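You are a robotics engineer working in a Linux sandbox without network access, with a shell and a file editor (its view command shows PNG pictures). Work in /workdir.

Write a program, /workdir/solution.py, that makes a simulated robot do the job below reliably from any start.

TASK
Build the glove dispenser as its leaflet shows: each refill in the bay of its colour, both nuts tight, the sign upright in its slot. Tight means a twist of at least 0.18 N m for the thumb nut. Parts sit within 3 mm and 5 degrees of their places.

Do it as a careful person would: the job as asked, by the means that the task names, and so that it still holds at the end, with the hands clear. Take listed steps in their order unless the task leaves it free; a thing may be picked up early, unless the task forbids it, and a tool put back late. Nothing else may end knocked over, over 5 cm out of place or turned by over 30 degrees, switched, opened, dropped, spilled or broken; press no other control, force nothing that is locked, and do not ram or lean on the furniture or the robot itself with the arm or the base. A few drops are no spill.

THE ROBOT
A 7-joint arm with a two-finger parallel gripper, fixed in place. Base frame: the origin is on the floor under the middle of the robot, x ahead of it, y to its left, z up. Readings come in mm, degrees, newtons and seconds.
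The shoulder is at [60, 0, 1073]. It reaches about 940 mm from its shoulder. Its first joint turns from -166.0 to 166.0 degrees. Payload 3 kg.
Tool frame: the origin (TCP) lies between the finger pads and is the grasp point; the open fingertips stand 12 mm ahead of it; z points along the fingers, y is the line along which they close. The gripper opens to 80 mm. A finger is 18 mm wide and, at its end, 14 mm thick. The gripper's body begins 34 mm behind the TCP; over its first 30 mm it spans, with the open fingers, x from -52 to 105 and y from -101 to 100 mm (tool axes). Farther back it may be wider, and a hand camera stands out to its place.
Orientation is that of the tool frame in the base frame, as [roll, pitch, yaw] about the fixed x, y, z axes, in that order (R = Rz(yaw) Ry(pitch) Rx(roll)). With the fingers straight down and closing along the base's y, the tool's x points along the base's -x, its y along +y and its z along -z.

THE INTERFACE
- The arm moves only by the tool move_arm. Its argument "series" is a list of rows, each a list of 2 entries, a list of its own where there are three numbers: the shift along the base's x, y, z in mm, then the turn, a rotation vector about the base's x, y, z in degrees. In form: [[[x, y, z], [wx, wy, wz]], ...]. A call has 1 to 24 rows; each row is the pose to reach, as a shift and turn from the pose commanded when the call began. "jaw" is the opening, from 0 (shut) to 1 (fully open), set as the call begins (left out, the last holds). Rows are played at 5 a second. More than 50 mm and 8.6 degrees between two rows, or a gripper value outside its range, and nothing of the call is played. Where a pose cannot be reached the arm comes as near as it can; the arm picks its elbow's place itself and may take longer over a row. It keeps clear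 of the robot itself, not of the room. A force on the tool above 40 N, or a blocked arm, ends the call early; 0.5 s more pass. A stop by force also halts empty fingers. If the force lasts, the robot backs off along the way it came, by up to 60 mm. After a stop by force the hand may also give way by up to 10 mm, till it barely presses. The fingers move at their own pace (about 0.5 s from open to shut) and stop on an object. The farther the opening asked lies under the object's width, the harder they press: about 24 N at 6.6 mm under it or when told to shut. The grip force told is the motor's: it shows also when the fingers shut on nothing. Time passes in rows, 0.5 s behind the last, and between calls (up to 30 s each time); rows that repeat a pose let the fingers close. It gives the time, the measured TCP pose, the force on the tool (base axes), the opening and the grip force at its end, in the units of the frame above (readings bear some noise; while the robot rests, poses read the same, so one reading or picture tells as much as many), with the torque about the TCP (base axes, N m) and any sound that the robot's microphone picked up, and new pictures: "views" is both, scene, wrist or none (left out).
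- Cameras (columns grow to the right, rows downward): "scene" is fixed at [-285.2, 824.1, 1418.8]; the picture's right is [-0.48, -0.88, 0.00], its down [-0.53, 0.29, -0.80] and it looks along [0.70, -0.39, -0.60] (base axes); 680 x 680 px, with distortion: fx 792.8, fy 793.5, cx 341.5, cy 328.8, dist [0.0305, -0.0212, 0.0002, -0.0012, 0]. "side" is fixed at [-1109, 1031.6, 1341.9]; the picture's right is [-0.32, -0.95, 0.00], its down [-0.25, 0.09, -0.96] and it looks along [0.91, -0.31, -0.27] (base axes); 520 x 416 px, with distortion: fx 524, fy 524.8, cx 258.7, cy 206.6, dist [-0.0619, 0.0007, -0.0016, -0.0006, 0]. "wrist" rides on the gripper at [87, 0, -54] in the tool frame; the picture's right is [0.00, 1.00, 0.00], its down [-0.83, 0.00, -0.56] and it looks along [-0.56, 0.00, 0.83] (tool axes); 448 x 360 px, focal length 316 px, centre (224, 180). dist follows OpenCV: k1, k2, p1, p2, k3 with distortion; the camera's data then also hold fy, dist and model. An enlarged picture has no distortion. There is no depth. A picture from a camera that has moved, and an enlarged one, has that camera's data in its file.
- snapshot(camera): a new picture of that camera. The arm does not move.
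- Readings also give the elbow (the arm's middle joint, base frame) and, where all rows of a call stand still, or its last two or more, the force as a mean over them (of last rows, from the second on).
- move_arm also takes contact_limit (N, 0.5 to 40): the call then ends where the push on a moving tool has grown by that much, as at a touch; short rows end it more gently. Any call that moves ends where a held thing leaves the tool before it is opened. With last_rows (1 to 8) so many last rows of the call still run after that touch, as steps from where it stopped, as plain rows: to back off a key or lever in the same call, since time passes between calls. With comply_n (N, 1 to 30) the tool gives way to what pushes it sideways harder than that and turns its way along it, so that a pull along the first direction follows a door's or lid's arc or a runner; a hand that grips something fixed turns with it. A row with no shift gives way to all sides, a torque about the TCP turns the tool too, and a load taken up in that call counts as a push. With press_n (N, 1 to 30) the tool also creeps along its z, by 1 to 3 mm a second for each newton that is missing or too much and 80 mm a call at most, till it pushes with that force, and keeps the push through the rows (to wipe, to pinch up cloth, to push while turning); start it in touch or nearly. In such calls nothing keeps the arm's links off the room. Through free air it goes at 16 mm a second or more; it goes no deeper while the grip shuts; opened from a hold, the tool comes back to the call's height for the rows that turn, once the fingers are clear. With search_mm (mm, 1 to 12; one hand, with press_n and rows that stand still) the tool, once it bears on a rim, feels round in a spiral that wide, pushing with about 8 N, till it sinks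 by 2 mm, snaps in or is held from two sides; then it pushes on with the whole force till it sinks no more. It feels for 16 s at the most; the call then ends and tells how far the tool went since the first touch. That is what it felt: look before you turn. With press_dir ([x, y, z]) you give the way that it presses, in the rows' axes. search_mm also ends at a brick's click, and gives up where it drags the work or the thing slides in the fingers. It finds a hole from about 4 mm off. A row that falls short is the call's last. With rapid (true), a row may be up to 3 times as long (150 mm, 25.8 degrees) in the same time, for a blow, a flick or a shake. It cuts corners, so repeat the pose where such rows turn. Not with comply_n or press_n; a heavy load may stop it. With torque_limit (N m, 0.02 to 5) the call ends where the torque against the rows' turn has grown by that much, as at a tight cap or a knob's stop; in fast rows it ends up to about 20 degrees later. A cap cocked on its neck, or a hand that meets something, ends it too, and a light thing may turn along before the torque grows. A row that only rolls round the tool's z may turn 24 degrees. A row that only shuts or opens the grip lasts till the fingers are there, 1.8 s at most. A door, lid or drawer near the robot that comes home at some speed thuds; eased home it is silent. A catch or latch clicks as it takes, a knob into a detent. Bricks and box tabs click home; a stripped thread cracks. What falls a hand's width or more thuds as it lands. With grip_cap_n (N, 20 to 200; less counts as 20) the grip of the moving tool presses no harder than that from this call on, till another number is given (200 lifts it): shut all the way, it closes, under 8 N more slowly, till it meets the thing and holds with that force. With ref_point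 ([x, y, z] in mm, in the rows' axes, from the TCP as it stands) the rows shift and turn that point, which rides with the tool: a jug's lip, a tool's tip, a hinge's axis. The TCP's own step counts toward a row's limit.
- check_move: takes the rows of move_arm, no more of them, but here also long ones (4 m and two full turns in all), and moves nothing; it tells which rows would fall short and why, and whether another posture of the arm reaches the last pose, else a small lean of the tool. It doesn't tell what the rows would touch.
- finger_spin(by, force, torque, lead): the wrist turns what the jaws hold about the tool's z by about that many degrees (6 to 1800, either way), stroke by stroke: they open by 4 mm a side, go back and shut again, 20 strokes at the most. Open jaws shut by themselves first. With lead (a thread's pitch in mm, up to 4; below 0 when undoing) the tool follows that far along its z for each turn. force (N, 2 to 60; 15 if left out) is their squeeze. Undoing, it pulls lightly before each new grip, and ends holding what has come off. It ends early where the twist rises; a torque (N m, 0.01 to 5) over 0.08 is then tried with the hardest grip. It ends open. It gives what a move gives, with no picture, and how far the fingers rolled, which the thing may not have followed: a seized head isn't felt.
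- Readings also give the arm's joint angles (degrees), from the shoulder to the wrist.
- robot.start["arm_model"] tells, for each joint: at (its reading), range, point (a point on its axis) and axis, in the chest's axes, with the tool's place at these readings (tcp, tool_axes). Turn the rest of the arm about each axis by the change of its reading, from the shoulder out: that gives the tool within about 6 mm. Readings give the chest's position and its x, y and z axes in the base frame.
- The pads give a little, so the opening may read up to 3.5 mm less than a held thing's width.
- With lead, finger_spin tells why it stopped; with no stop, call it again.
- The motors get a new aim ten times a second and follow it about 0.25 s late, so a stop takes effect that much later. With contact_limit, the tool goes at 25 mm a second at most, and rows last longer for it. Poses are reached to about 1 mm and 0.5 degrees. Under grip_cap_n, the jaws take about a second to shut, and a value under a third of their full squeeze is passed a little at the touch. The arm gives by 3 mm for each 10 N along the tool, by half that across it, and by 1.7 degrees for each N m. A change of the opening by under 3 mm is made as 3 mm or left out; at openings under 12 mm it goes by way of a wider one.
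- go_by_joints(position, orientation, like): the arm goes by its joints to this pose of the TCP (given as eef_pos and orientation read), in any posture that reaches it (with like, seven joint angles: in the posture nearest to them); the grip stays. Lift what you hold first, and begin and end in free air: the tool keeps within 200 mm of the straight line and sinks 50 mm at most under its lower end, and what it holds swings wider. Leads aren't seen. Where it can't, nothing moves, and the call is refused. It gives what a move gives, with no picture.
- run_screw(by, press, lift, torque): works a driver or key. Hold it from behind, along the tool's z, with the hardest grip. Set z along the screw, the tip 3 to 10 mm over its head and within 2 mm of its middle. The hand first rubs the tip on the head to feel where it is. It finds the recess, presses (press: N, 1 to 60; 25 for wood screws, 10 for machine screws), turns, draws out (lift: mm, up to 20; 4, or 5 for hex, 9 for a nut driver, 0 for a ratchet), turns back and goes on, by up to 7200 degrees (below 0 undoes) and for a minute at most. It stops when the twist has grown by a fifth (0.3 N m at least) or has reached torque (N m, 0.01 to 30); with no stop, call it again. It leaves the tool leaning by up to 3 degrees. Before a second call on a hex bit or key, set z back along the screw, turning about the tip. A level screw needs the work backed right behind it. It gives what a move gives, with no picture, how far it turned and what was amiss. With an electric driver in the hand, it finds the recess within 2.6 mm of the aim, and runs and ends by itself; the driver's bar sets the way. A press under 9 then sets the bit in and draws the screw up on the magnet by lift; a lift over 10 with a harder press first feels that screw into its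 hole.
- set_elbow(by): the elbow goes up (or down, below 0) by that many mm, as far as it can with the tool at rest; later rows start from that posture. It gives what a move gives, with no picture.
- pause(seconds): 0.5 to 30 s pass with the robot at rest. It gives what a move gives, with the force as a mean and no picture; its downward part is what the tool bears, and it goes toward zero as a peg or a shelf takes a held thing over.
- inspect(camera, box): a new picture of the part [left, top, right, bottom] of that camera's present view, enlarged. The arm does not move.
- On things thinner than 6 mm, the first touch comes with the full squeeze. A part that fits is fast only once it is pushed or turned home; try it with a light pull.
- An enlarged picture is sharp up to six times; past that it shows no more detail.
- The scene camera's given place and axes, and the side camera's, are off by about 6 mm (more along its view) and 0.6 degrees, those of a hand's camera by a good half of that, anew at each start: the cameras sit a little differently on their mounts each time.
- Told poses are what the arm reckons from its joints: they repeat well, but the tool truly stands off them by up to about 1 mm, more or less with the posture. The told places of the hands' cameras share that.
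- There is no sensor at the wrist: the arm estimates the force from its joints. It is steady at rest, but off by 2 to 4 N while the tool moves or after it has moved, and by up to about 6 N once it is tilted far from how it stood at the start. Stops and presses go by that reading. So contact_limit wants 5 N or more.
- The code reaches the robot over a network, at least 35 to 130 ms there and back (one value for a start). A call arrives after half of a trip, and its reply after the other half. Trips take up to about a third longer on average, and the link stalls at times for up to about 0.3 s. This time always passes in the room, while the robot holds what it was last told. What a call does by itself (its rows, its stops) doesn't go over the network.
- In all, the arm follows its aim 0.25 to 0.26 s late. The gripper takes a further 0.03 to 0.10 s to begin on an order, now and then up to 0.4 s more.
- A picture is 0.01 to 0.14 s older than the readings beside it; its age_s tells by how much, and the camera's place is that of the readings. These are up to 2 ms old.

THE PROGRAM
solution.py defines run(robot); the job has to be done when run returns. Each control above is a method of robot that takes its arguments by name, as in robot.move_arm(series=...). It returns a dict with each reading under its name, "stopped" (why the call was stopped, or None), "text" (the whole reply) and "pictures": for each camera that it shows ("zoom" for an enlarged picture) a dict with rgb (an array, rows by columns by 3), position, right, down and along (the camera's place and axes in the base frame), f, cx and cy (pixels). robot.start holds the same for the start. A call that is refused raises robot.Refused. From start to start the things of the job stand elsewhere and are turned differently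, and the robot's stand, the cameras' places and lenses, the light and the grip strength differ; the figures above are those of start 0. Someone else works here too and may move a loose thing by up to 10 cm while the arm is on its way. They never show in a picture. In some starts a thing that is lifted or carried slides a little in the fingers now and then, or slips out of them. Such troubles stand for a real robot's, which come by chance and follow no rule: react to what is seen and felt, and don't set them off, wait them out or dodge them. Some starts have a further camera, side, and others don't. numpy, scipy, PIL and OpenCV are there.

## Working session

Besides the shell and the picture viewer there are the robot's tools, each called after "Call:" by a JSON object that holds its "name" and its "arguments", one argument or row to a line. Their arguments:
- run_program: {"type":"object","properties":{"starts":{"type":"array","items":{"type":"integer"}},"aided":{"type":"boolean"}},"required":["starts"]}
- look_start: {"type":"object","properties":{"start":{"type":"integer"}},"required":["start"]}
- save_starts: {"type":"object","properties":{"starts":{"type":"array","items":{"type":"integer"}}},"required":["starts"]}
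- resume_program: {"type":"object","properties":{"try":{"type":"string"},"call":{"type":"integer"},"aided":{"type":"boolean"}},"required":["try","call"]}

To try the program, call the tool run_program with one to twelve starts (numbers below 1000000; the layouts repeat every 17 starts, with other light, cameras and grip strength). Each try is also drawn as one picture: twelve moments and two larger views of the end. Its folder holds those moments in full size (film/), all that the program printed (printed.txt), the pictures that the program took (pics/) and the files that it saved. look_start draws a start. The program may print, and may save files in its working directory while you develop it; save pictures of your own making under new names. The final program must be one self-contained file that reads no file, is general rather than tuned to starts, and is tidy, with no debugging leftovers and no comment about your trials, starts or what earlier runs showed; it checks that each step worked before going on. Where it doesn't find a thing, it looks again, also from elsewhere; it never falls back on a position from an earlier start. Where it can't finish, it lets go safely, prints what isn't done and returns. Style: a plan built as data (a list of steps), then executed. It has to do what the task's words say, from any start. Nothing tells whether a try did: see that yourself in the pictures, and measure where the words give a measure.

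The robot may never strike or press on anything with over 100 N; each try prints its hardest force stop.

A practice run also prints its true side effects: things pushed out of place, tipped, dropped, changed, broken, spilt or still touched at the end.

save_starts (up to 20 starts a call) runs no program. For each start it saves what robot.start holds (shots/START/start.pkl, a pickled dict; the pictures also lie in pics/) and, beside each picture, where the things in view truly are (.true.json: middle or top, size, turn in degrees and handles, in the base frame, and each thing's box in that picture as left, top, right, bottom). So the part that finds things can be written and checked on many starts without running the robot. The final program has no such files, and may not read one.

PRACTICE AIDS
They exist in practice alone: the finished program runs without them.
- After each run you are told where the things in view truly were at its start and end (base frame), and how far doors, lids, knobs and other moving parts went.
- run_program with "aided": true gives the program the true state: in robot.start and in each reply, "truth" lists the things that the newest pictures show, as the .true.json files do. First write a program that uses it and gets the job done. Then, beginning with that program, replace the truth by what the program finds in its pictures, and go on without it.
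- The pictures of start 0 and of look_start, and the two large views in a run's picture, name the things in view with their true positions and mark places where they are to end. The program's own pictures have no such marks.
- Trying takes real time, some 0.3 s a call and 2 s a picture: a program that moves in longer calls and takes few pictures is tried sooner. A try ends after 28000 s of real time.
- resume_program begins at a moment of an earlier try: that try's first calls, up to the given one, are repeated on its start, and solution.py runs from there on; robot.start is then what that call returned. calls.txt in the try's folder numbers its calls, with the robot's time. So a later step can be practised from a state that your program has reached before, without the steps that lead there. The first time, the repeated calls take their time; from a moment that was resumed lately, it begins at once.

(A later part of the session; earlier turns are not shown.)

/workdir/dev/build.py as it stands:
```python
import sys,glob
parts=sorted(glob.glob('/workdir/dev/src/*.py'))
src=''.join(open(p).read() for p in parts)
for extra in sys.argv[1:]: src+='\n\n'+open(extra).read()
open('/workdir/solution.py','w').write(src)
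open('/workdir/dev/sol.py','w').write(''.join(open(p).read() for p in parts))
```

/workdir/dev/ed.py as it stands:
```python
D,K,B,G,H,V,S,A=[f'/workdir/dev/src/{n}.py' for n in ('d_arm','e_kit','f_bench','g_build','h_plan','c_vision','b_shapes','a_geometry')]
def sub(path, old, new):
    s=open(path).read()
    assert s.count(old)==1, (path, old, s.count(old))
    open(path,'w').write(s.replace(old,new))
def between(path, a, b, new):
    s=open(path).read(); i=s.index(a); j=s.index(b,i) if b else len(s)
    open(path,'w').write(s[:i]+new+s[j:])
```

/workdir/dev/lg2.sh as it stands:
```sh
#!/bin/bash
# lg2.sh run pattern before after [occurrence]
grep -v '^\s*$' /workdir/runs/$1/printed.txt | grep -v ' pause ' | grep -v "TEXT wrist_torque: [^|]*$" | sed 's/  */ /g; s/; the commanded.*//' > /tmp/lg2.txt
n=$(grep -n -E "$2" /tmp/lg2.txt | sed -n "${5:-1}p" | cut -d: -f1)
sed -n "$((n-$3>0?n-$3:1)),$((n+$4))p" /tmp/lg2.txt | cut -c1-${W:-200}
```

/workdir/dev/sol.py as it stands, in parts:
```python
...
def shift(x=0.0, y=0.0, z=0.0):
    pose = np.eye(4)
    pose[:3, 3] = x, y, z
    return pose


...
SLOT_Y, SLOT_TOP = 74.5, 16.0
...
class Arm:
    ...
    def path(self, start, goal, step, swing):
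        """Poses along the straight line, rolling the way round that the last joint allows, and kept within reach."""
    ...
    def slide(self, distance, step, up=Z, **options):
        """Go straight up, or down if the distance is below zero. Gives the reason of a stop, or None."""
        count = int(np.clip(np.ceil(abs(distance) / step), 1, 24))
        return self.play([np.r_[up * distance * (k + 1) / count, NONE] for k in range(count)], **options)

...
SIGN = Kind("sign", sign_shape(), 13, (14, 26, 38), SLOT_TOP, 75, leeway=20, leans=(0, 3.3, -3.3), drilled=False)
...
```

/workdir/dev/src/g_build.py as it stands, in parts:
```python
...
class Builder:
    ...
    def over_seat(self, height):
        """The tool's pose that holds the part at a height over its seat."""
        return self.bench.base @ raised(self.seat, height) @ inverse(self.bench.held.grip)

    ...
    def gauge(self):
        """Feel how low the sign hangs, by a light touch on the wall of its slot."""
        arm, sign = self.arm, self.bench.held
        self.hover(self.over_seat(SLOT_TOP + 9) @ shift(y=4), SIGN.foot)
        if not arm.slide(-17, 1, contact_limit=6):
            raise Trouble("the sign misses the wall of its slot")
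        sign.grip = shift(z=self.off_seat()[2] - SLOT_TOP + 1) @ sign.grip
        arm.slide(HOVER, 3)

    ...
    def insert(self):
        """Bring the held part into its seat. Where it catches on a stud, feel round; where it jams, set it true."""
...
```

```bash
cd /workdir && n=$(grep -n "! gauge" runs/045_start109/printed.txt | head -1 | cut -d: -f1); sed -n "$((n+12)),+75p" runs/045_start109/printed.txt | grep -v pause | cut -c1-250 | sed 's/  */ /g'
```

```text
 FIT96 refit_base x1 sup 0.83 col 1.00 seen 0.40 moved [ 0.02 -0.03 0.38 0.01 0.02 -0.01] at [522.22 491.29 731.17] yaw 40.25 pics [594, 595]
> gauge
 #596 t960 move_a 10 [[16.3, -14.0, -122.0], [3.0, -3.7, -0.2]] -> [456.7, 541.7, 890.2] F[1.2, 0.7, 11.2] g3.2/23.8 q[29, 33, 26, 108, -30, 33, 34] 
 #597 t961 move_a 3 [[-0.0, -0.0, -11.8], [0.0, 0.0, 0.0]] -> [456.4, 542.7, 887.2] F[-2.6, -3.5, 28.2] g3.5/23.7 q[30, 33, 25, 108, -32, 31, 36] 
 #598 t962 move_a 2 [[0.0, 0.0, 0.0], [-0.4, 0.4, 0.1]] -> [456.4, 542.7, 887.2] F[-0.9, -1.9, 27.4] g3.2/23.5 q[30, 33, 26, 108, -32, 31, 35] 
 #599 t963 move_a 2 [[0.0, 0.0, 0.0], [-0.4, 0.4, -0.0]] -> [456.6, 542.8, 887.0] F[-2.7, -2.6, 26.4] g3.2/23.8 q[29, 33, 26, 108, -31, 33, 34] 
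 #600 t964 move_a 2 [[0.1, -3.1, -0.0], [0.0, 0.0, 0.0]] -> [458.7, 540.2, 886.9] F[-0.1, 3.2, 24.5] g3.5/23.6 q[29, 33, 26, 108, -30, 32, 34] 
 #601 t965 move_a 2 [[-1.7, -0.8, -0.0], [0.0, 0.0, 0.0]] -> [457.7, 540.8, 886.8] F[3.6, 5.1, 23.4] g3.5/24.2 q[29, 33, 26, 108, -31, 32, 34] 
 #602 t966 move_a 2 [[-0.6, -0.8, -0.0], [0.0, 0.0, 0.0]] -> [457.7, 539.4, 886.7] F[4.5, 6.0, 23.1] g3.5/23.9 q[29, 33, 26, 108, -31, 32, 34] 
 #603 t968 move_a 2 [[-0.6, -0.2, -0.0], [0.0, 0.0, 0.0]] -> [455.9, 538.9, 886.6] F[4.6, 3.7, 23.9] g3.5/23.5 q[29, 33, 26, 109, -31, 32, 34] 
 #604 t968 move_a 2 [[0.4, 0.2, -0.0], [0.0, 0.0, 0.0]] -> [455.6, 539.0, 886.5] F[1.5, 1.1, 24.8] g3.5/24.6 q[29, 33, 26, 109, -31, 32, 34] 
 #605 t970 move_a 2 [[0.6, 0.1, -0.0], [0.0, 0.0, 0.0]] -> [455.6, 539.0, 886.5] F[1.3, 1.1, 24.8] g3.2/23.9 q[29, 33, 26, 109, -31, 32, 34] 
 #606 t970 move_a 2 [[-0.9, -0.4, 0.0], [0.0, 0.0, 0.0]] -> [455.5, 539.0, 886.5] F[1.0, 0.9, 24.8] g3.2/24.0 q[29, 33, 26, 109, -31, 32, 34] 
 #607 t972 move_a 17 [[-0.0, -0.0, -17.0], [0.0, 0.0, 0.0]] {'contact_limit': 6} -> [455.8, 539.7, 885.6] F[-0.5, -2.2, 1.2] g3.5/23.9 q[29, 33, 26, 109, -31, 32, 34] stopped in row 5: the force on the tool changed by as much as was asked; the comma
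 TEXT wrist_torque: [0.36, -0.08, 0.07] | stopped in row 5: the force on the tool changed by as much as was asked; the commanded pose now lies on the row's line, as far along as the tool got
 OFF [ 4.53 0.41 32.25 -0.16 -0.26 0.15]
 #608 t974 move_a 4 [[0.0, 0.0, 12.0], [0.0, 0.0, 0.0]] -> [455.4, 539.4, 897.3] F[-0.6, -1.0, -0.6] g3.5/23.9 q[29, 31, 27, 109, -30, 33, 34] 
 #609 t975 move_a 2 [[-16.1, 14.9, 0.8], [-0.3, -0.0, -0.1]] -> [439.6, 553.9, 898.2] F[1.0, -0.9, -0.8] g3.5/24.0 q[31, 32, 26, 108, -30, 33, 36] 
 FIT97 see_load x1 sup 0.97 col 0.82 seen 0.59 moved [-0.13 6.02 -1.34 -0.12 -0.04 0.03] at [453.03 563.5 825.39] yaw 130.43 pics [611, 612]
 FIT98 refit_base x9 sup 0.77 col 0.50 seen 0.35 moved [ 0.05 -0.5 0.1 -0. 0.04 -0.01] at [522.58 490.94 731.27] yaw 40.24 pics [611, 612]
 FIT99 refine_base x1 sup 0.91 col 0.50 seen 0.12 moved [-0.6 0.02 -0.07 -0. 0. 0. ] at [522.1 490.57 731.19] yaw 40.24 pics [612]
> insert
> tip_in
 #613 t981 move_a 3 [[17.1, -18.9, -0.6], [1.5, -2.2, -0.2]] -> [456.3, 535.1, 897.2] F[-2.7, -1.1, -0.5] g3.2/24.0 q[30, 30, 25, 111, -32, 30, 36] 
 #614 t982 move_a 2 [[-0.0, -0.0, -4.7], [0.0, 0.0, 0.0]] -> [456.3, 535.0, 892.6] F[-0.1, 0.1, -0.9] g3.2/24.3 q[30, 31, 24, 111, -32, 29, 36] 
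 #615 t983 move_a 2 [[0.0, 0.0, 0.0], [0.2, -0.1, 0.1]] -> [456.2, 535.0, 892.8] F[-0.2, 0.0, -0.9] g3.2/24.7 q[30, 31, 25, 111, -32, 29, 36] 
 #616 t984 move_a 2 [[0.0, 0.0, 0.0], [0.2, -0.1, 0.1]] -> [456.3, 534.9, 892.7] F[-1.3, -0.6, 0.1] g3.2/23.7 q[30, 30, 24, 111, -32, 28, 37] 
 #617 t985 move_a 2 [[0.5, -0.3, -0.0], [0.0, 0.0, 0.0]] -> [457.1, 534.7, 892.7] F[-1.0, -1.3, -0.5] g3.2/24.6 q[30, 31, 24, 111, -32, 28, 37] 
 #618 t990 move_a 24 [[0.0, 0.0, -6.0], [0.0, 0.0, 0.0]] {'contact_limit': 12.0} -> [457.5, 535.0, 886.7] F[-1.4, -0.8, -0.3] g3.2/24.3 q[30, 31, 24, 111, -33, 28, 37] 
 #619 t994 move_a 17 [[3.8, 3.2, -11.9], [-1.9, 2.3, 0.0]] {'contact_limit': 12.0} -> [460.5, 538.2, 874.5] F[-0.8, -2.0, -0.7] g3.2/24.1 q[30, 34, 24, 108, -31, 31, 35] 
 OFF [ 0.34 -0.43 2.95 -0.32 -0.11 -0.06]
 OFF [ 0.34 -0.43 2.95 -0.32 -0.11 -0.06]
 #620 t996 move_a 4 [[-0.0, -0.0, -6.0], [0.0, 0.0, 0.0]] {'contact_limit': 10} -> [461.2, 538.4, 870.9] F[-0.3, -1.1, 4.3] g3.2/23.4 q[30, 34, 24, 108, -32, 31, 35] 
 FIT100 see_load x1 sup 0.98 col 0.79 seen 0.58 moved [ 0.2 1.81 -0.4 0.37 0.09 -0.07] at [473.22 547.04 797.78] yaw 130.12 pics [623]
 OFF [ 0.3 0.66 -1.06 0.06 -0.01 -0.12]
> let_go
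 #624 t999 move_a 2 [[0.0, 0.0, 0.0], [0.0, 0.0, 0.0]] {'jaw': 0.09} -> [461.0, 538.8, 869.1] F[-0.8, -1.6, 1.1] g6.7/0.1 q[30, 35, 24, 108, -32, 30, 35] 
 #626 t1002 move_a 2 [[0.0, 0.0, 0.0], [0.0, 0.0, 0.0]] {'jaw': 0.3} -> [461.0, 538.8, 869.1] F[-0.9, -1.7, 0.9] g23.8/0.0 q[30, 35, 24, 108, -32, 30, 35] 
 #627 t1004 move_a 5 [[0.0, 0.0, 40.0], [0.0, 0.0, 0.0]] -> [461.4, 538.5, 908.8] F[-0.2, -0.7, 0.7] g23.8/0.1 q[28, 30, 27, 108, -28, 34, 33] 
> check_seat sign
 #628 t1006 move_a 4 [[-8.8, -8.6, 107.6], [-13.5, 16.2, -0.0]] {'jaw': 1.0} -> [452.5, 530.3, 1016.4] F[-1.9, 1.0, 1.5] g80.0/0.1 q[27, 31, 32, 87, -14, 75, 22] 
 FIT101 refit_base x9 sup 0.78 col 1.00 seen 0.59 moved [-0.08 0.7 0.12 0.02 0.05 0.09] at [521.59 491.06 731.31] yaw 40.33 pics [631]
 #632 t1012 move_a 11 [[30.2, -9.0, 0.3], [0.2, -0.2, 70.0]] {'jaw': 1.0} -> [481.8, 520.6, 1016.5] F[-1.8, -0.7, 1.2] g80.0/0.0 q[20, 33, 41, 88, -29, 74, -42] 
 FIT102 refit_base x1 sup 0.81 col 1.00 seen 0.42 moved [ 0.17 0.06 0.34 -0. 0.02 -0.02] at [521.68 491.21 731.65] yaw 40.31 pics [634]
 FIT103 pose_at_seat x1 sup 0.97 col 1.00 seen 0.90 moved [ 0.4 -0.09 -0.21 -0.51 -0.38 -0.05] at [473.32 548.21 799.11] yaw 130.26 pics [631, 634]
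 SEAT sign [ 0.4 -0.09 -0.21 -0.51 -0.38 -0.05]
> steady sign
> check_all
 #635 t1015 move_a 5 [[30.4, -91.2, -3.0], [-0.0, 0.2, -28.5]] {'jaw': 1.0} -> [513.1, 429.2, 1013.8] F[-1.3, 0.1, 0.8] g80.0/0.1 q[12, 24, 38, 99, -20, 70, -26] 
 FIT104 refit_base x1 sup 0.82 col 1.00 seen 0.55 moved [-0.68 -0.21 0.24 -0.01 -0.01 -0.05] at [521.3 490.61 731.89] yaw 40.26 pics [638]
 #639 t1021 move_a 11 [[-52.3, 49.0, -0.1], [-0.2, 0.1, -70.0]] {'jaw': 1.0} -> [460.7, 478.5, 1013.7] F[-2.4, -0.4, 0.5] g80.0/0.1 q[22, 22, 31, 99, -6, 68, 42] 
 FIT105 refit_base x1 sup 0.80 col 0.99 seen 0.61 moved [ 0.16 0.17 -0.39 0.02 0. 0.11] at [521.32 490.84 731.51] yaw 40.37 pics [641]
 FIT106 pose_at_seat x1 sup 0.91 col 0.69 seen 0.91 moved [-0.41 0.51 0.23 0.04 0.16 0.18] at [472.78 547.13 799.4 ] yaw 130.49 pics [638, 641]
 SEAT sign [-0.41 0.51 0.23 0.04 0.16 0.18]
 FIT107 pose_at_seat x9 sup 0.89 col 1.00 seen 0.84 moved [-0.08 -0.21 -0.06 0.45 -0.21 -0.08] at [476.45 451.55 767.34] yaw -139.58 pics [638, 641]
 SEAT blue refill [-0.08 -0.21 -0.06 0.45 -0.21 -0.08]
 FIT108 pose_at_seat x9 sup 0.87 col 1.00 seen 0.77 moved [ 0.06 -0.42 0.65 -0.6 0.25 0.29] at [521.98 490.86 768.15] yaw -139.39 pics [638, 641]
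 SEAT green refill [ 0.06 -0.42 0.65 -0.6 0.25 0.29]
 FIT109 pose_at_seat x1 sup 0.92 col 0.88 seen 0.72 moved [-0.31 -0.35 0.15 -0.15 0.52 0.07] at [567.6 530.05 767.75] yaw -139.51 pics [638, 641]
 SEAT orange refill [-0.31 -0.35 0.15 -0.15 0.52 0.07]
 FIT110 pose_at_seat x1 sup 0.93 col 0.87 seen 0.63 moved [ 0.08 0.12 0.32 -0.14 0.5 0.33] at [605.24 561.06 768.5 ] yaw -139.24 pics [638, 641]
 SEAT cheek [ 0.08 0.12 0.32 -0.14 0.5 0.33]
 FIT111 pose_at_seat x1 sup 0.93 col 1.00 seen 0.54 moved [ 0.36 -0.01 -0.02 0.11 0.02 -0.62] at [438.79 419.55 767.81] yaw -140.25 pics [638, 641]
 SEAT cheek [ 0.36 -0.01 -0.02 0.11 0.02 -0.62]
 FIT112 pose_at_seat x1 sup 0.93 col 0.92 seen 0.73 moved [-0.43 -0.02 0.03 -0.05 0.24 0.05] at [492.76 524.18 809.64] yaw 130.39 pics [638, 641]
 SEAT keeper bar [-0.43 -0.02 0.03 -0.05 0.24 0.05]
```

```bash
cd /workdir && python -c "
import cv2,numpy as np
ims=[cv2.imread(f'runs/045_start109/fit{n:03d}.jpg') for n in (93,95,97)]
print([i.shape for i in ims])
cv2.imwrite('v/a.png',np.vstack(ims))"
```

```text
[(504, 1254, 3), (504, 1254, 3), (504, 1254, 3)]
```

```bash
cd /workdir && python - <<'EOF'
import sys; sys.path.insert(0,'/workdir/dev')
from ed import *
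sub(G,'''self.over_seat(SLOT_TOP + 9) @ shift(y=4), SIGN.foot)
        if not arm.slide(-17, 1, contact_limit=6):''','''self.over_seat(SLOT_TOP + 22) @ shift(y=4), SIGN.foot)
        if not arm.slide(-30, 1.25, contact_limit=6):''')
EOF
python dev/build.py dev/dbg.py; W=200 dev/lg2.sh 045_start108 "! insert" 8 22 | grep -v "pause" | cut -c1-220; echo; W=200 dev/lg2.sh 045_start113 "! line_up" 3 8 | grep -v pause;  W=200 dev/lg2.sh 045_start113 "! surround" 6 3 | grep -v pause
```

```text
 FIT35 refit_base x1 sup 0.89 col 0.50 seen 0.44 moved [ 0.75 -0.22 0.04 -0.01 -0.03 -0.01] at [470.37 512.34 731.31] yaw -48.58 pics [202, 203]
 #204 t270 move_a 5 [[2.7, 3.0, -129.5], [0.2, -0.8, 0.2]] -> [472.1, 515.9, 822.1] F[-1.1, -1.5, -3.8] g39.6/37.7 q[25, 43, 29, 101, -30, 43, 28] 
 FIT36 see_load x1 sup 1.00 col 1.00 seen 0.65 moved [ 0.17 -0.19 0.41 -0.28 -0.2 0.01] at [473.75 515.32 790.45] yaw 131.75 pics [206, 207]
 FIT37 refit_base x1 sup 0.94 col 0.50 seen 0.18 moved [-0.35 -0.15 0.27 -0.03 0.02 0.05] at [470.03 512.5 731.57] yaw -48.53 pics [206, 207]
 FIT38 refine_base x1 sup 1.00 col 0.50 seen 0.04 moved [-0.18 0.03 0.2 -0. 0. -0. ] at [469.93 512.65 731.77] yaw -48.53 pics [207]
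> insert
 #208 t273 move_a 2 [[-3.7, -2.5, -2.7], [-0.4, 0.3, -0.3]] -> [468.9, 513.5, 819.5] F[0.3, 0.5, -2.7] g0.0/27.8 q[25, 43, 29, 101, -29, 43, 28] stopped in row 2: the held thing left the tool
 TEXT wrist_torque: [-0.19, 0.09, -0.08] | stopped in row 2: the held thing left the tool
! insert: Trouble stopped in row 2: the held thing left the tool
> recover
 #210 t276 move_a 2 [[0.0, 0.0, 0.0], [0.0, 0.0, 0.0]] {'jaw': 0.15} -> [469.0, 513.4, 819.5] F[0.4, 0.5, -2.7] g11.8/0.0 q[25, 43, 29, 101, -29, 43, 28] 
 #211 t278 move_a 10 [[0.0, 0.0, 72.6], [0.0, 0.0, 0.0]] -> [469.2, 512.8, 892.2] F[1.9, -0.8, -0.7] g11.8/0.0 q[23, 35, 32, 102, -25, 50, 25] 
> fit green refill
> check_seat green refill
 #212 t279 move_a 3 [[-20.8, -17.6, 61.7], [-5.4, 6.6, -0.0]] {'jaw': 1.0} -> [447.9, 495.5, 954.2] F[1.6, -0.4, -0.6] g79.9/0.0 q[21, 30, 36, 99, -17, 65, 21] 
 FIT39 refit_base x1 sup 0.93 col 1.00 seen 0.64 moved [ 0.33 -0.19 -0.59 0. -0. -0.04] at [470.01 512.28 731.18] yaw -48.57 pics [215]
 #216 t285 move_a 11 [[31.0, -8.9, 0.0], [0.0, -0.0, 70.0]] {'jaw': 1.0} -> [478.7, 486.8, 953.6] F[-0.2, 0.2, -1.4] g79.9/0.1 q[14, 34, 44, 99, -33, 65, -41] 
 FIT40 refit_base x1 sup 0.92 col 1.00 seen 0.54 moved [-0.48 0.28 0.2 -0.01 -0.02 -0.03] at [469.9 512.82 731.38] yaw -48.60 pics [218]
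 FIT41 pose_at_seat x1 sup 0.97 col 1.00 seen 0.93 moved [-0.25 0.37 0.07 -0.19 -0.02 0.07] at [469.97 513.23 767.45] yaw -48.53 pics [215, 218]
 SEAT green refill [-0.25 0.37 0.07 -0.19 -0.02 0.07]
> fit orange refill
> survey
 #219 t290 move_a 13 [[209.2, -197.9, 68.3], [-6.0, 2.2, -86.7]] {'jaw': 1.0} -> [687.6, 288.3, 1022.1] F[-0.9, 0.4, 0.2] g79.9/0.0 q[9, 42, 25, 66, -15, 90, 8] 
 NUTZOOM sup 0.92 col 1.00 seen 0.90 at [650.75 232.96 730.4 ] pic 223
 NUTZOOM sup 0.95 col 1.00 seen 1.00 at [606.1 192.76 730.61] pic 224
> confirm sign
 #225 t295 move_a 7 [[31.5, -47.3, 68.2], [1.4, -1.2, 44.9]] {'jaw': 1.0} -> [719.2, 242.1, 1090.2] F[0.2, 2.0, -1.6] g79.9/0.1 q[6, 39, 28, 62, -25, 93, -39] 
 CONFIRM [746.22 313.04 791.11]
> confirm thumb nut
 #228 t299 move_a 5 [[-100.1, -79.3, -59.6], [-0.1, -0.1, -3.0]] {'jaw': 1.0} -> [619.4, 162.1, 1030.8] F[1.3, 1.7, -0.4] g79.9/0.1 q[-11, 15, 32, 106, -18, 71, -38] 
 NUTZOOM sup 0.95 col 1.00 seen 1.00 at [649.64 233.48 731.82] pic 232

> line_up
 #332 t400 move_a 6 [[0.0, 0.0, 136.7], [0.0, 0.0, 0.0]] -> [446.2, 368.2, 899.7] F[-0.4, 0.2, -0.6] g0.0/22.5 q[-3, 18, 46, 130, -21, 39, 20] stopped in row 6: the held thing left the tool
 TEXT wrist_torque: [-0.14, -0.04, 0.12] | stopped in row 6: the held thing left the tool
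! line_up: Trouble stopped in row 6: the held thing left the tool
> recover
 #334 t402 move_a 2 [[0.0, 0.0, 0.0], [0.0, 0.0, 0.0]] {'jaw': 0.15} -> [446.2, 368.2, 899.6] F[-0.3, 0.3, -0.6] g12.1/0.1 q[-3, 18, 46, 130, -21, 39, 20] 
 #335 t403 move_a 1 [[0.0, 0.0, 5.0], [0.0, 0.0, 0.0]] -> [446.3, 368.2, 904.4] F[-0.5, 0.2, -0.2] g12.1/0.0 q[-3, 17, 46, 130, -20, 40, 20] 
> fit keeper bar
> survey
 #336 t404 move_a 5 [[88.5, -32.2, 117.9], [-8.4, 11.4, -2.6]] {'jaw': 1.0} -> [534.6, 335.9, 1022.3] F[-0.9, 0.2, 0.0] g79.7/0.1 q[-4, 22, 44, 101, -14, 78, 10] 
 NUTZOOM sup 0.96 col 1.00 seen 1.00 at [485.74 302.2 730.87] pic 340
 NUTZOOM sup 0.95 col 1.00 seen 0.90 at [438.56 265.04 730.98] pic 341
 GRASP thumb nut cost 1.06 gap 44.0 grip [-0. 0. 11.5] pitch 12 posture [291.42 -51.26] [ 59.37 -151.14]
> surround thumb nut
 GRASP thumb nut cost 0.17 gap 44.0 grip [-0. 0. 9.5] pitch 0 posture [325.75 -25.14] [ 97.87 -149.77]
 #396 t473 move_a 10 [[99.8, -305.7, -71.3], [6.8, -4.2, -1.7]] {'jaw': 1.0} -> [439.0, 264.1, 893.7] F[-0.5, -0.5, 0.1] g79.7/0.1 q[-20, 6, 54, 145, -9, 32, -19] 
 #397 t477 move_a 4 [[-0.3, -0.2, -91.8], [0.0, 0.1, -0.2]] {'jaw': 1.0, 'contact_limit': 12} -> [438.3, 264.0, 801.1] F[-0.4, 0.7, 0.7] g79.7/0.0 q[-7, 24, 36, 142, -38, 23, 2] 
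 FIT66 see_loose x9 sup 0.04 col 0.24 seen 1.00 moved [ 0.25 0.33 -0.03 -0.02 -0.01 0. ] at [438.95 264.27 732.42] yaw 0.00 pics [399, 400]
! surround: Trouble the thumb nut is not where it was
> recover
 #402 t483 move_a 12 [[0.0, 0.0, 91.1], [0.0, 0.0, 0.0]] -> [438.0, 264.8, 892.7] F[-0.6, -0.4, 0.7] g79.7/0.1 q[-21, 6, 55, 145, -10, 32, -18] 
> fit left thumb nut
```

Call:
{"name": "run_program", "arguments": {
  "starts": [115,116,117,118,119,120,121,122,123,124,125,126]
}}

```text
start 115: the program ran to its end; ended at 1136 s after 753 calls; force stops 1, the hardest at 40 N; side effects: none; picture: runs/046_start115/film.png
truly, at the start (base frame, mm): dispenser base middle [442.0, 470.0, 774.0], turned -49.0 degrees; side cheek middle [209.0, 657.0, 760.0], turned -41.0 degrees; side cheek middle [270.0, 605.0, 760.0], turned -41.0 degrees; blue glove refill middle [291.0, 792.0, 760.0], turned -41.0 degrees; green glove refill middle [341.0, 749.0, 760.0], turned -41.0 degrees; orange glove refill middle [391.0, 706.0, 760.0], turned -41.0 degrees; keeper bar middle [621.0, 326.0, 729.0], turned 48.0 degrees; gloves sign middle [733.0, 313.0, 791.0], turned 48.0 degrees; thumb nut middle [647.0, 223.0, 731.0], turned -42.0 degrees; thumb nut middle [607.0, 178.0, 731.0], turned -42.0 degrees
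truly, at the end (base frame, mm): dispenser base middle [437.0, 467.0, 774.0], turned -48.0 degrees; side cheek middle [364.0, 549.0, 768.0], turned 131.0 degrees; side cheek middle [509.0, 386.0, 768.0], turned 132.0 degrees; blue glove refill middle [396.0, 512.0, 768.0], turned -48.0 degrees; green glove refill middle [436.0, 468.0, 768.0], turned -48.0 degrees; orange glove refill middle [477.0, 422.0, 768.0], turned -48.0 degrees; keeper bar middle [470.0, 497.0, 810.0], turned 132.0 degrees; gloves sign middle [492.0, 517.0, 799.0], turned 132.0 degrees; thumb nut middle [543.0, 416.0, 822.0], turned -95.0 degrees; thumb nut middle [397.0, 578.0, 822.0], turned 95.0 degrees
truly, parts that move: upper organiser drawer slides from 0 (shut) to 145 (open) mm: 0 at the start, 0 to 0 on the way, 0 at the end; lower organiser drawer slides from 0 (shut) to 145 (open) mm: 0 at the start, 0 to 0 on the way, 0 at the end

start 116: the program ran to its end; ended at 1054 s after 687 calls; force stops 0; side effects: none; picture: runs/046_start116/film.png
truly, at the start (base frame, mm): dispenser base middle [421.0, 531.0, 774.0], turned -39.0 degrees; side cheek middle [126.0, 660.0, 760.0], turned -45.0 degrees; side cheek middle [183.0, 604.0, 760.0], turned -45.0 degrees; blue glove refill middle [218.0, 789.0, 760.0], turned -45.0 degrees; green glove refill middle [265.0, 742.0, 760.0], turned -45.0 degrees; orange glove refill middle [312.0, 696.0, 760.0], turned -45.0 degrees; keeper bar middle [571.0, 348.0, 729.0], turned 52.0 degrees; gloves sign middle [684.0, 342.0, 791.0], turned 52.0 degrees; thumb nut middle [603.0, 247.0, 731.0], turned -38.0 degrees; thumb nut middle [566.0, 200.0, 731.0], turned -38.0 degrees
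truly, at the end (base frame, mm): dispenser base middle [421.0, 529.0, 774.0], turned -39.0 degrees; side cheek middle [338.0, 598.0, 768.0], turned 141.0 degrees; side cheek middle [506.0, 460.0, 768.0], turned 141.0 degrees; blue glove refill middle [375.0, 568.0, 768.0], turned -39.0 degrees; green glove refill middle [422.0, 530.0, 768.0], turned -39.0 degrees; orange glove refill middle [467.0, 492.0, 768.0], turned 141.0 degrees; keeper bar middle [450.0, 563.0, 810.0], turned 141.0 degrees; gloves sign middle [468.0, 587.0, 799.0], turned 141.0 degrees; thumb nut middle [533.0, 494.0, 822.0], turned -80.0 degrees; thumb nut middle [365.0, 632.0, 822.0], turned -140.0 degrees
truly, parts that move: upper organiser drawer slides from 0 (shut) to 145 (open) mm: 0 at the start, 0 to 0 on the way, 0 at the end; lower organiser drawer slides from 0 (shut) to 145 (open) mm: 0 at the start, 0 to 0 on the way, 0 at the end

start 117: the program ran to its end; ended at 1026 s after 691 calls; force stops 0; side effects: none; picture: runs/046_start117/film.png
truly, at the start (base frame, mm): dispenser base middle [498.0, 463.0, 774.0], turned 24.0 degrees; side cheek middle [198.0, 562.0, 760.0], turned -44.0 degrees; side cheek middle [255.0, 507.0, 760.0], turned -44.0 degrees; blue glove refill middle [288.0, 693.0, 760.0], turned -44.0 degrees; green glove refill middle [335.0, 647.0, 760.0], turned -44.0 degrees; orange glove refill middle [382.0, 601.0, 760.0], turned -44.0 degrees; keeper bar middle [604.0, 258.0, 729.0], turned 55.0 degrees; gloves sign middle [717.0, 258.0, 791.0], turned 55.0 degrees; thumb nut middle [642.0, 158.0, 731.0], turned -35.0 degrees; thumb nut middle [608.0, 109.0, 731.0], turned -35.0 degrees; refill tray middle [281.0,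 591.0, 725.0], turned -44.0 degrees
truly, at the end (base frame, mm): dispenser base middle [498.0, 463.0, 774.0], turned 24.0 degrees; side cheek middle [398.0, 418.0, 768.0], turned 24.0 degrees; side cheek middle [598.0, 506.0, 768.0], turned 24.0 degrees; blue glove refill middle [443.0, 438.0, 768.0], turned 24.0 degrees; green glove refill middle [498.0, 462.0, 768.0], turned 24.0 degrees; orange glove refill middle [554.0, 487.0, 768.0], turned 24.0 degrees; keeper bar middle [480.0, 503.0, 810.0], turned 24.0 degrees; gloves sign middle [468.0, 531.0, 799.0], turned 24.0 degrees; thumb nut middle [580.0, 547.0, 822.0], turned -75.0 degrees; thumb nut middle [380.0, 459.0, 822.0], turned -161.0 degrees; refill tray middle [281.0, 591.0, 725.0], turned -44.0 degrees
truly, parts that move: upper organiser drawer slides from 0 (shut) to 145 (open) mm: 0 at the start, 0 to 0 on the way, 0 at the end; lower organiser drawer slides from 0 (shut) to 145 (open) mm: 0 at the start, 0 to 0 on the way, 0 at the end

start 118: the program ran to its end; ended at 1102 s after 711 calls; force stops 0; side effects: none; picture: runs/046_start118/film.png
truly, at the start (base frame, mm): dispenser base middle [553.0, 375.0, 774.0], turned -48.0 degrees; side cheek middle [329.0, 586.0, 760.0], turned -47.0 degrees; side cheek middle [384.0, 527.0, 760.0], turned -47.0 degrees; blue glove refill middle [426.0, 711.0, 760.0], turned -47.0 degrees; green glove refill middle [471.0, 663.0, 760.0], turned -47.0 degrees; orange glove refill middle [516.0, 614.0, 760.0], turned -47.0 degrees; keeper bar middle [775.0, 248.0, 729.0], turned 27.0 degrees; gloves sign middle [875.0, 195.0, 791.0], turned 27.0 degrees; thumb nut middle [762.0, 143.0, 731.0], turned -63.0 degrees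; thumb nut middle [708.0, 116.0, 731.0], turned -63.0 degrees
truly, at the end (base frame, mm): dispenser base middle [553.0, 374.0, 774.0], turned -47.0 degrees; side cheek middle [626.0, 294.0, 768.0], turned 132.0 degrees; side cheek middle [480.0, 456.0, 768.0], turned 132.0 degrees; blue glove refill middle [513.0, 420.0, 768.0], turned -47.0 degrees; green glove refill middle [553.0, 375.0, 768.0], turned -47.0 degrees; orange glove refill middle [594.0, 331.0, 768.0], turned -47.0 degrees; keeper bar middle [586.0, 405.0, 810.0], turned 133.0 degrees; gloves sign middle [608.0, 425.0, 800.0], turned 133.0 degrees; thumb nut middle [659.0, 324.0, 822.0], turned -105.0 degrees; thumb nut middle [512.0, 485.0, 822.0], turned -168.0 degrees
truly, parts that move: upper organiser drawer slides from 0 (shut) to 145 (open) mm: 0 at the start, 0 to 0 on the way, 0 at the end; lower organiser drawer slides from 0 (shut) to 145 (open) mm: 0 at the start, 0 to 0 on the way, 0 at the end

start 119: the program ran to its end; ended at 1142 s after 791 calls; force stops 0; side effects: none; picture: runs/046_start119/film.png
truly, at the start (base frame, mm): dispenser base middle [435.0, 480.0, 774.0], turned -47.0 degrees; side cheek middle [195.0, 643.0, 760.0], turned -41.0 degrees; side cheek middle [255.0, 591.0, 760.0], turned -41.0 degrees; blue glove refill middle [277.0, 778.0, 760.0], turned -41.0 degrees; green glove refill middle [327.0, 735.0, 760.0], turned -41.0 degrees; orange glove refill middle [377.0, 692.0, 760.0], turned -41.0 degrees; keeper bar middle [622.0, 351.0, 729.0], turned 37.0 degrees; gloves sign middle [730.0, 315.0, 791.0], turned 37.0 degrees; thumb nut middle [626.0, 245.0, 731.0], turned -53.0 degrees; thumb nut middle [578.0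, 209.0, 731.0], turned -53.0 degrees; dispenser fittings tray middle [651.0, 313.0, 729.0], turned -53.0 degrees
truly, at the end (base frame, mm): dispenser base middle [435.0, 478.0, 774.0], turned -48.0 degrees; side cheek middle [362.0, 560.0, 768.0], turned 132.0 degrees; side cheek middle [508.0, 397.0, 768.0], turned 132.0 degrees; blue glove refill middle [395.0, 523.0, 768.0], turned -48.0 degrees; green glove refill middle [435.0, 478.0, 768.0], turned -48.0 degrees; orange glove refill middle [475.0, 434.0, 768.0], turned -48.0 degrees; keeper bar middle [468.0, 507.0, 810.0], turned 132.0 degrees; gloves sign middle [490.0, 529.0, 799.0], turned 132.0 degrees; thumb nut middle [541.0, 426.0, 822.0], turned -110.0 degrees; thumb nut middle [395.0, 589.0, 822.0], turned 95.0 degrees; dispenser fittings tray middle [651.0, 313.0, 729.0], turned -53.0 degrees
truly, parts that move: upper organiser drawer slides from 0 (shut) to 145 (open) mm: 0 at the start, 0 to 0 on the way, 0 at the end; lower organiser drawer slides from 0 (shut) to 145 (open) mm: 0 at the start, 0 to 0 on the way, 0 at the end

start 120: the program ran to its end; ended at 1080 s after 733 calls; force stops 0; side effects: none; picture: runs/046_start120/film.png
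truly, at the start (base frame, mm): dispenser base middle [266.0, 627.0, 774.0], turned 45.0 degrees; side cheek middle [-45.0, 710.0, 760.0], turned -47.0 degrees; side cheek middle [9.0, 651.0, 760.0], turned -47.0 degrees; blue glove refill middle [52.0, 834.0, 760.0], turned -47.0 degrees; green glove refill middle [96.0, 786.0, 760.0], turned -47.0 degrees; orange glove refill middle [141.0, 737.0, 760.0], turned -47.0 degrees; keeper bar middle [423.0, 500.0, 729.0], turned 39.0 degrees; gloves sign middle [532.0, 469.0, 791.0], turned 39.0 degrees; thumb nut middle [432.0, 394.0, 731.0], turned -51.0 degrees; thumb nut middle [385.0, 356.0, 731.0], turned -51.0 degrees; dispenser fittings tray middle [453.0, 463.0, 729.0], turned -51.0 degrees; loose stack of plastic gloves middle [659.0, 309.0, 723.0], its own corners [[571.0, 316.0, 722.0], [663.0, 220.0, 723.0], [755.0, 326.0, 723.0], [648.0, 404.0, 722.0]], 100% lying open
truly, at the end (base frame, mm): dispenser base middle [267.0, 627.0, 774.0], turned 46.0 degrees; side cheek middle [344.0, 705.0, 768.0], turned 46.0 degrees; side cheek middle [191.0, 549.0, 768.0], turned 46.0 degrees; blue glove refill middle [226.0, 584.0, 768.0], turned 46.0 degrees; green glove refill middle [268.0, 627.0, 768.0], turned 46.0 degrees; orange glove refill middle [309.0, 670.0, 768.0], turned 46.0 degrees; keeper bar middle [236.0, 659.0, 810.0], turned -135.0 degrees; gloves sign middle [214.0, 680.0, 800.0], turned 45.0 degrees; thumb nut middle [312.0, 736.0, 822.0], turned 84.0 degrees; thumb nut middle [159.0, 580.0, 822.0], turned 146.0 degrees; dispenser fittings tray middle [453.0, 463.0, 729.0], turned -51.0 degrees; loose stack of plastic gloves middle [659.0, 309.0, 723.0], its own corners [[571.0, 316.0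, 722.0], [663.0, 220.0, 723.0], [755.0, 326.0, 723.0], [648.0, 404.0, 722.0]], 100% lying open
truly, parts that move: upper organiser drawer slides from 0 (shut) to 145 (open) mm: 0 at the start, 0 to 0 on the way, 0 at the end; lower organiser drawer slides from 0 (shut) to 145 (open) mm: 0 at the start, 0 to 0 on the way, 0 at the end

start 121: the program ran to its end; ended at 1099 s after 698 calls; force stops 0; side effects: none; picture: runs/046_start121/film.png
truly, at the start (base frame, mm): dispenser base middle [423.0, 446.0, 774.0], turned -46.0 degrees; side cheek middle [206.0, 652.0, 760.0], turned -46.0 degrees; side cheek middle [262.0, 594.0, 760.0], turned -46.0 degrees; blue glove refill middle [300.0, 779.0, 760.0], turned -46.0 degrees; green glove refill middle [346.0, 732.0, 760.0], turned -46.0 degrees; orange glove refill middle [392.0, 684.0, 760.0], turned -46.0 degrees; keeper bar middle [624.0, 339.0, 729.0], turned 54.0 degrees; gloves sign middle [737.0, 337.0, 791.0], turned 54.0 degrees; thumb nut middle [660.0, 239.0, 731.0], turned -36.0 degrees; thumb nut middle [625.0, 190.0, 731.0], turned -36.0 degrees
truly, at the end (base frame, mm): dispenser base middle [423.0, 445.0, 774.0], turned -46.0 degrees; side cheek middle [348.0, 524.0, 768.0], turned 134.0 degrees; side cheek middle [498.0, 365.0, 768.0], turned 133.0 degrees; blue glove refill middle [382.0, 488.0, 768.0], turned -46.0 degrees; green glove refill middle [423.0, 445.0, 768.0], turned -47.0 degrees; orange glove refill middle [464.0, 402.0, 768.0], turned -46.0 degrees; keeper bar middle [455.0, 475.0, 810.0], turned 133.0 degrees; gloves sign middle [477.0, 496.0, 800.0], turned 134.0 degrees; thumb nut middle [530.0, 396.0, 822.0], turned -99.0 degrees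; thumb nut middle [380.0, 554.0, 822.0], turned -138.0 degrees
truly, parts that move: upper organiser drawer slides from 0 (shut) to 145 (open) mm: 0 at the start, 0 to 0 on the way, 0 at the end; lower organiser drawer slides from 0 (shut) to 145 (open) mm: 0 at the start, 0 to 0 on the way, 0 at the end

start 122: the program ran to its end; ended at 1043 s after 710 calls; force stops 0; side effects: none; picture: runs/046_start122/film.png
truly, at the start (base frame, mm): dispenser base middle [435.0, 538.0, 774.0], turned 65.0 degrees; side cheek middle [122.0, 624.0, 760.0], turned -43.0 degrees; side cheek middle [180.0, 569.0, 760.0], turned -43.0 degrees; blue glove refill middle [210.0, 755.0, 760.0], turned -43.0 degrees; green glove refill middle [258.0, 710.0, 760.0], turned -43.0 degrees; orange glove refill middle [306.0, 664.0, 760.0], turned -43.0 degrees; keeper bar middle [599.0, 355.0, 729.0], turned 39.0 degrees; gloves sign middle [708.0, 325.0, 791.0], turned 39.0 degrees; thumb nut middle [608.0, 249.0, 731.0], turned -51.0 degrees; thumb nut middle [562.0, 211.0, 731.0], turned -51.0 degrees; dispenser fittings tray middle [629.0, 318.0, 729.0], turned -51.0 degrees
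truly, at the end (base frame, mm): dispenser base middle [434.0, 537.0, 774.0], turned 65.0 degrees; side cheek middle [388.0, 439.0, 768.0], turned -115.0 degrees; side cheek middle [479.0, 636.0, 768.0], turned -114.0 degrees; blue glove refill middle [409.0, 483.0, 768.0], turned 65.0 degrees; green glove refill middle [434.0, 537.0, 768.0], turned 65.0 degrees; orange glove refill middle [459.0, 592.0, 768.0], turned 65.0 degrees; keeper bar middle [394.0, 556.0, 810.0], turned 65.0 degrees; gloves sign middle [366.0, 570.0, 800.0], turned 65.0 degrees; thumb nut middle [440.0, 655.0, 822.0], turned -67.0 degrees; thumb nut middle [348.0, 457.0, 822.0], turned -77.0 degrees; dispenser fittings tray middle [629.0, 318.0, 729.0], turned -51.0 degrees
truly, parts that move: upper organiser drawer slides from 0 (shut) to 145 (open) mm: 0 at the start, 0 to 0 on the way, 0 at the end; lower organiser drawer slides from 0 (shut) to 145 (open) mm: 0 at the start, 0 to 0 on the way, 0 at the end

start 123: the program ran to its end; ended at 1017 s after 627 calls; force stops 0; side effects: none; picture: runs/046_start123/film.png
truly, at the start (base frame, mm): dispenser base middle [468.0, 520.0, 774.0], turned -138.0 degrees; side cheek middle [150.0, 600.0, 760.0], turned -51.0 degrees; side cheek middle [200.0, 538.0, 760.0], turned -51.0 degrees; blue glove refill middle [256.0, 718.0, 760.0], turned -51.0 degrees; green glove refill middle [297.0, 666.0, 760.0], turned -51.0 degrees; orange glove refill middle [339.0, 614.0, 760.0], turned -51.0 degrees; keeper bar middle [611.0, 338.0, 729.0], turned 35.0 degrees; gloves sign middle [718.0, 300.0, 791.0], turned 35.0 degrees; thumb nut middle [613.0, 232.0, 731.0], turned -55.0 degrees; thumb nut middle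 [564.0, 197.0, 731.0], turned -55.0 degrees; dispenser fittings tray middle [639.0, 299.0, 729.0], turned -55.0 degrees
truly, at the end (base frame, mm): dispenser base middle [469.0, 519.0, 774.0], turned -138.0 degrees; side cheek middle [389.0, 446.0, 768.0], turned 43.0 degrees; side cheek middle [551.0, 593.0, 768.0], turned 42.0 degrees; blue glove refill middle [514.0, 560.0, 768.0], turned 42.0 degrees; green glove refill middle [470.0, 519.0, 768.0], turned 42.0 degrees; orange glove refill middle [426.0, 479.0, 768.0], turned 42.0 degrees; keeper bar middle [499.0, 488.0, 810.0], turned 42.0 degrees; gloves sign middle [520.0, 464.0, 799.0], turned 42.0 degrees; thumb nut middle [418.0, 414.0, 822.0], turned 76.0 degrees; thumb nut middle [580.0, 560.0, 822.0], turned -45.0 degrees; dispenser fittings tray middle [639.0, 299.0, 729.0], turned -55.0 degrees
truly, parts that move: upper organiser drawer slides from 0 (shut) to 145 (open) mm: 0 at the start, 0 to 0 on the way, 0 at the end; lower organiser drawer slides from 0 (shut) to 145 (open) mm: 0 at the start, 0 to 0 on the way, 0 at the end

start 124: the program ran to its end; ended at 1109 s after 735 calls; force stops 0; side effects: none; picture: runs/046_start124/film.png
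truly, at the start (base frame, mm): dispenser base middle [494.0, 514.0, 774.0], turned -124.0 degrees; side cheek middle [167.0, 625.0, 760.0], turned -46.0 degrees; side cheek middle [223.0, 567.0, 760.0], turned -46.0 degrees; blue glove refill middle [261.0, 752.0, 760.0], turned -46.0 degrees; green glove refill middle [307.0, 704.0, 760.0], turned -46.0 degrees; orange glove refill middle [353.0, 657.0, 760.0], turned -46.0 degrees; keeper bar middle [658.0, 348.0, 729.0], turned 39.0 degrees; gloves sign middle [767.0, 317.0, 791.0], turned 39.0 degrees; thumb nut middle [667.0, 242.0, 731.0], turned -51.0 degrees; thumb nut middle [620.0, 204.0, 731.0], turned -51.0 degrees
truly, at the end (base frame, mm): dispenser base middle [495.0, 512.0, 774.0], turned -125.0 degrees; side cheek middle [558.0, 601.0, 768.0], turned 55.0 degrees; side cheek middle [434.0, 422.0, 768.0], turned 55.0 degrees; blue glove refill middle [530.0, 561.0, 768.0], turned 55.0 degrees; green glove refill middle [496.0, 512.0, 768.0], turned 55.0 degrees; orange glove refill middle [460.0, 463.0, 768.0], turned 55.0 degrees; keeper bar middle [531.0, 487.0, 810.0], turned 55.0 degrees; gloves sign middle [556.0, 469.0, 800.0], turned 55.0 degrees; thumb nut middle [469.0, 397.0, 822.0], turned 93.0 degrees; thumb nut middle [593.0, 576.0, 822.0], turned 91.0 degrees
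truly, parts that move: upper organiser drawer slides from 0 (shut) to 145 (open) mm: 0 at the start, 0 to 0 on the way, 0 at the end; lower organiser drawer slides from 0 (shut) to 145 (open) mm: 0 at the start, 0 to 0 on the way, 0 at the end

start 125: the program ran to its end; ended at 1041 s after 703 calls; force stops 0; side effects: none; picture: runs/046_start125/film.png
truly, at the start (base frame, mm): dispenser base middle [469.0, 513.0, 774.0], turned -49.0 degrees; side cheek middle [178.0, 633.0, 760.0], turned -43.0 degrees; side cheek middle [236.0, 579.0, 760.0], turned -43.0 degrees; blue glove refill middle [265.0, 765.0, 760.0], turned -43.0 degrees; green glove refill middle [313.0, 720.0, 760.0], turned -43.0 degrees; orange glove refill middle [362.0, 675.0, 760.0], turned -43.0 degrees; keeper bar middle [635.0, 339.0, 729.0], turned 42.0 degrees; gloves sign middle [746.0, 313.0, 791.0], turned 42.0 degrees; thumb nut middle [649.0, 234.0, 731.0], turned -48.0 degrees; thumb nut middle [604.0, 194.0, 731.0], turned -48.0 degrees; refill tray middle [260.0, 663.0, 725.0], turned -43.0 degrees
truly, at the end (base frame, mm): dispenser base middle [468.0, 512.0, 774.0], turned -49.0 degrees; side cheek middle [397.0, 595.0, 768.0], turned 131.0 degrees; side cheek middle [541.0, 430.0, 768.0], turned -49.0 degrees; blue glove refill middle [429.0, 558.0, 768.0], turned -49.0 degrees; green glove refill middle [469.0, 512.0, 768.0], turned 131.0 degrees; orange glove refill middle [508.0, 467.0, 768.0], turned -49.0 degrees; keeper bar middle [502.0, 541.0, 810.0], turned 131.0 degrees; gloves sign middle [525.0, 561.0, 799.0], turned 131.0 degrees; thumb nut middle [573.0, 459.0, 822.0], turned -86.0 degrees; thumb nut middle [430.0,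 623.0, 822.0], turned 65.0 degrees; refill tray middle [260.0, 663.0, 725.0], turned -43.0 degrees
truly, parts that move: upper organiser drawer slides from 0 (shut) to 145 (open) mm: 0 at the start, 0 to 0 on the way, 0 at the end; lower organiser drawer slides from 0 (shut) to 145 (open) mm: 0 at the start, 0 to 0 on the way, 0 at the end

start 126: the program ran to its end; ended at 1178 s after 790 calls; force stops 0; side effects: none; picture: runs/046_start126/film.png
truly, at the start (base frame, mm): dispenser base middle [522.0, 491.0, 774.0], turned 40.0 degrees; side cheek middle [239.0, 629.0, 760.0], turned -44.0 degrees; side cheek middle [297.0, 573.0, 760.0], turned -44.0 degrees; blue glove refill middle [329.0, 759.0, 760.0], turned -44.0 degrees; green glove refill middle [376.0, 713.0, 760.0], turned -44.0 degrees; orange glove refill middle [424.0, 667.0, 760.0], turned -44.0 degrees; keeper bar middle [658.0, 315.0, 729.0], turned 59.0 degrees; gloves sign middle [771.0, 322.0, 791.0], turned 59.0 degrees; thumb nut middle [701.0, 218.0, 731.0], turned -31.0 degrees; thumb nut middle [670.0, 166.0, 731.0], turned -31.0 degrees
truly, at the end (base frame, mm): dispenser base middle [521.0, 490.0, 774.0], turned 40.0 degrees; side cheek middle [438.0, 420.0, 768.0], turned 40.0 degrees; side cheek middle [605.0, 561.0, 768.0], turned 40.0 degrees; blue glove refill middle [477.0, 452.0, 768.0], turned 40.0 degrees; green glove refill middle [522.0, 491.0, 768.0], turned 40.0 degrees; orange glove refill middle [568.0, 529.0, 768.0], turned 41.0 degrees; keeper bar middle [493.0, 524.0, 810.0], turned 40.0 degrees; gloves sign middle [473.0, 547.0, 799.0], turned 40.0 degrees; thumb nut middle [576.0, 594.0, 822.0], turned -72.0 degrees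; thumb nut middle [410.0, 453.0, 822.0], turned 169.0 degrees
truly, parts that move: upper organiser drawer slides from 0 (shut) to 145 (open) mm: 0 at the start, 0 to 0 on the way, 0 at the end; lower organiser drawer slides from 0 (shut) to 145 (open) mm: 0 at the start, 0 to 0 on the way, 0 at the end
```

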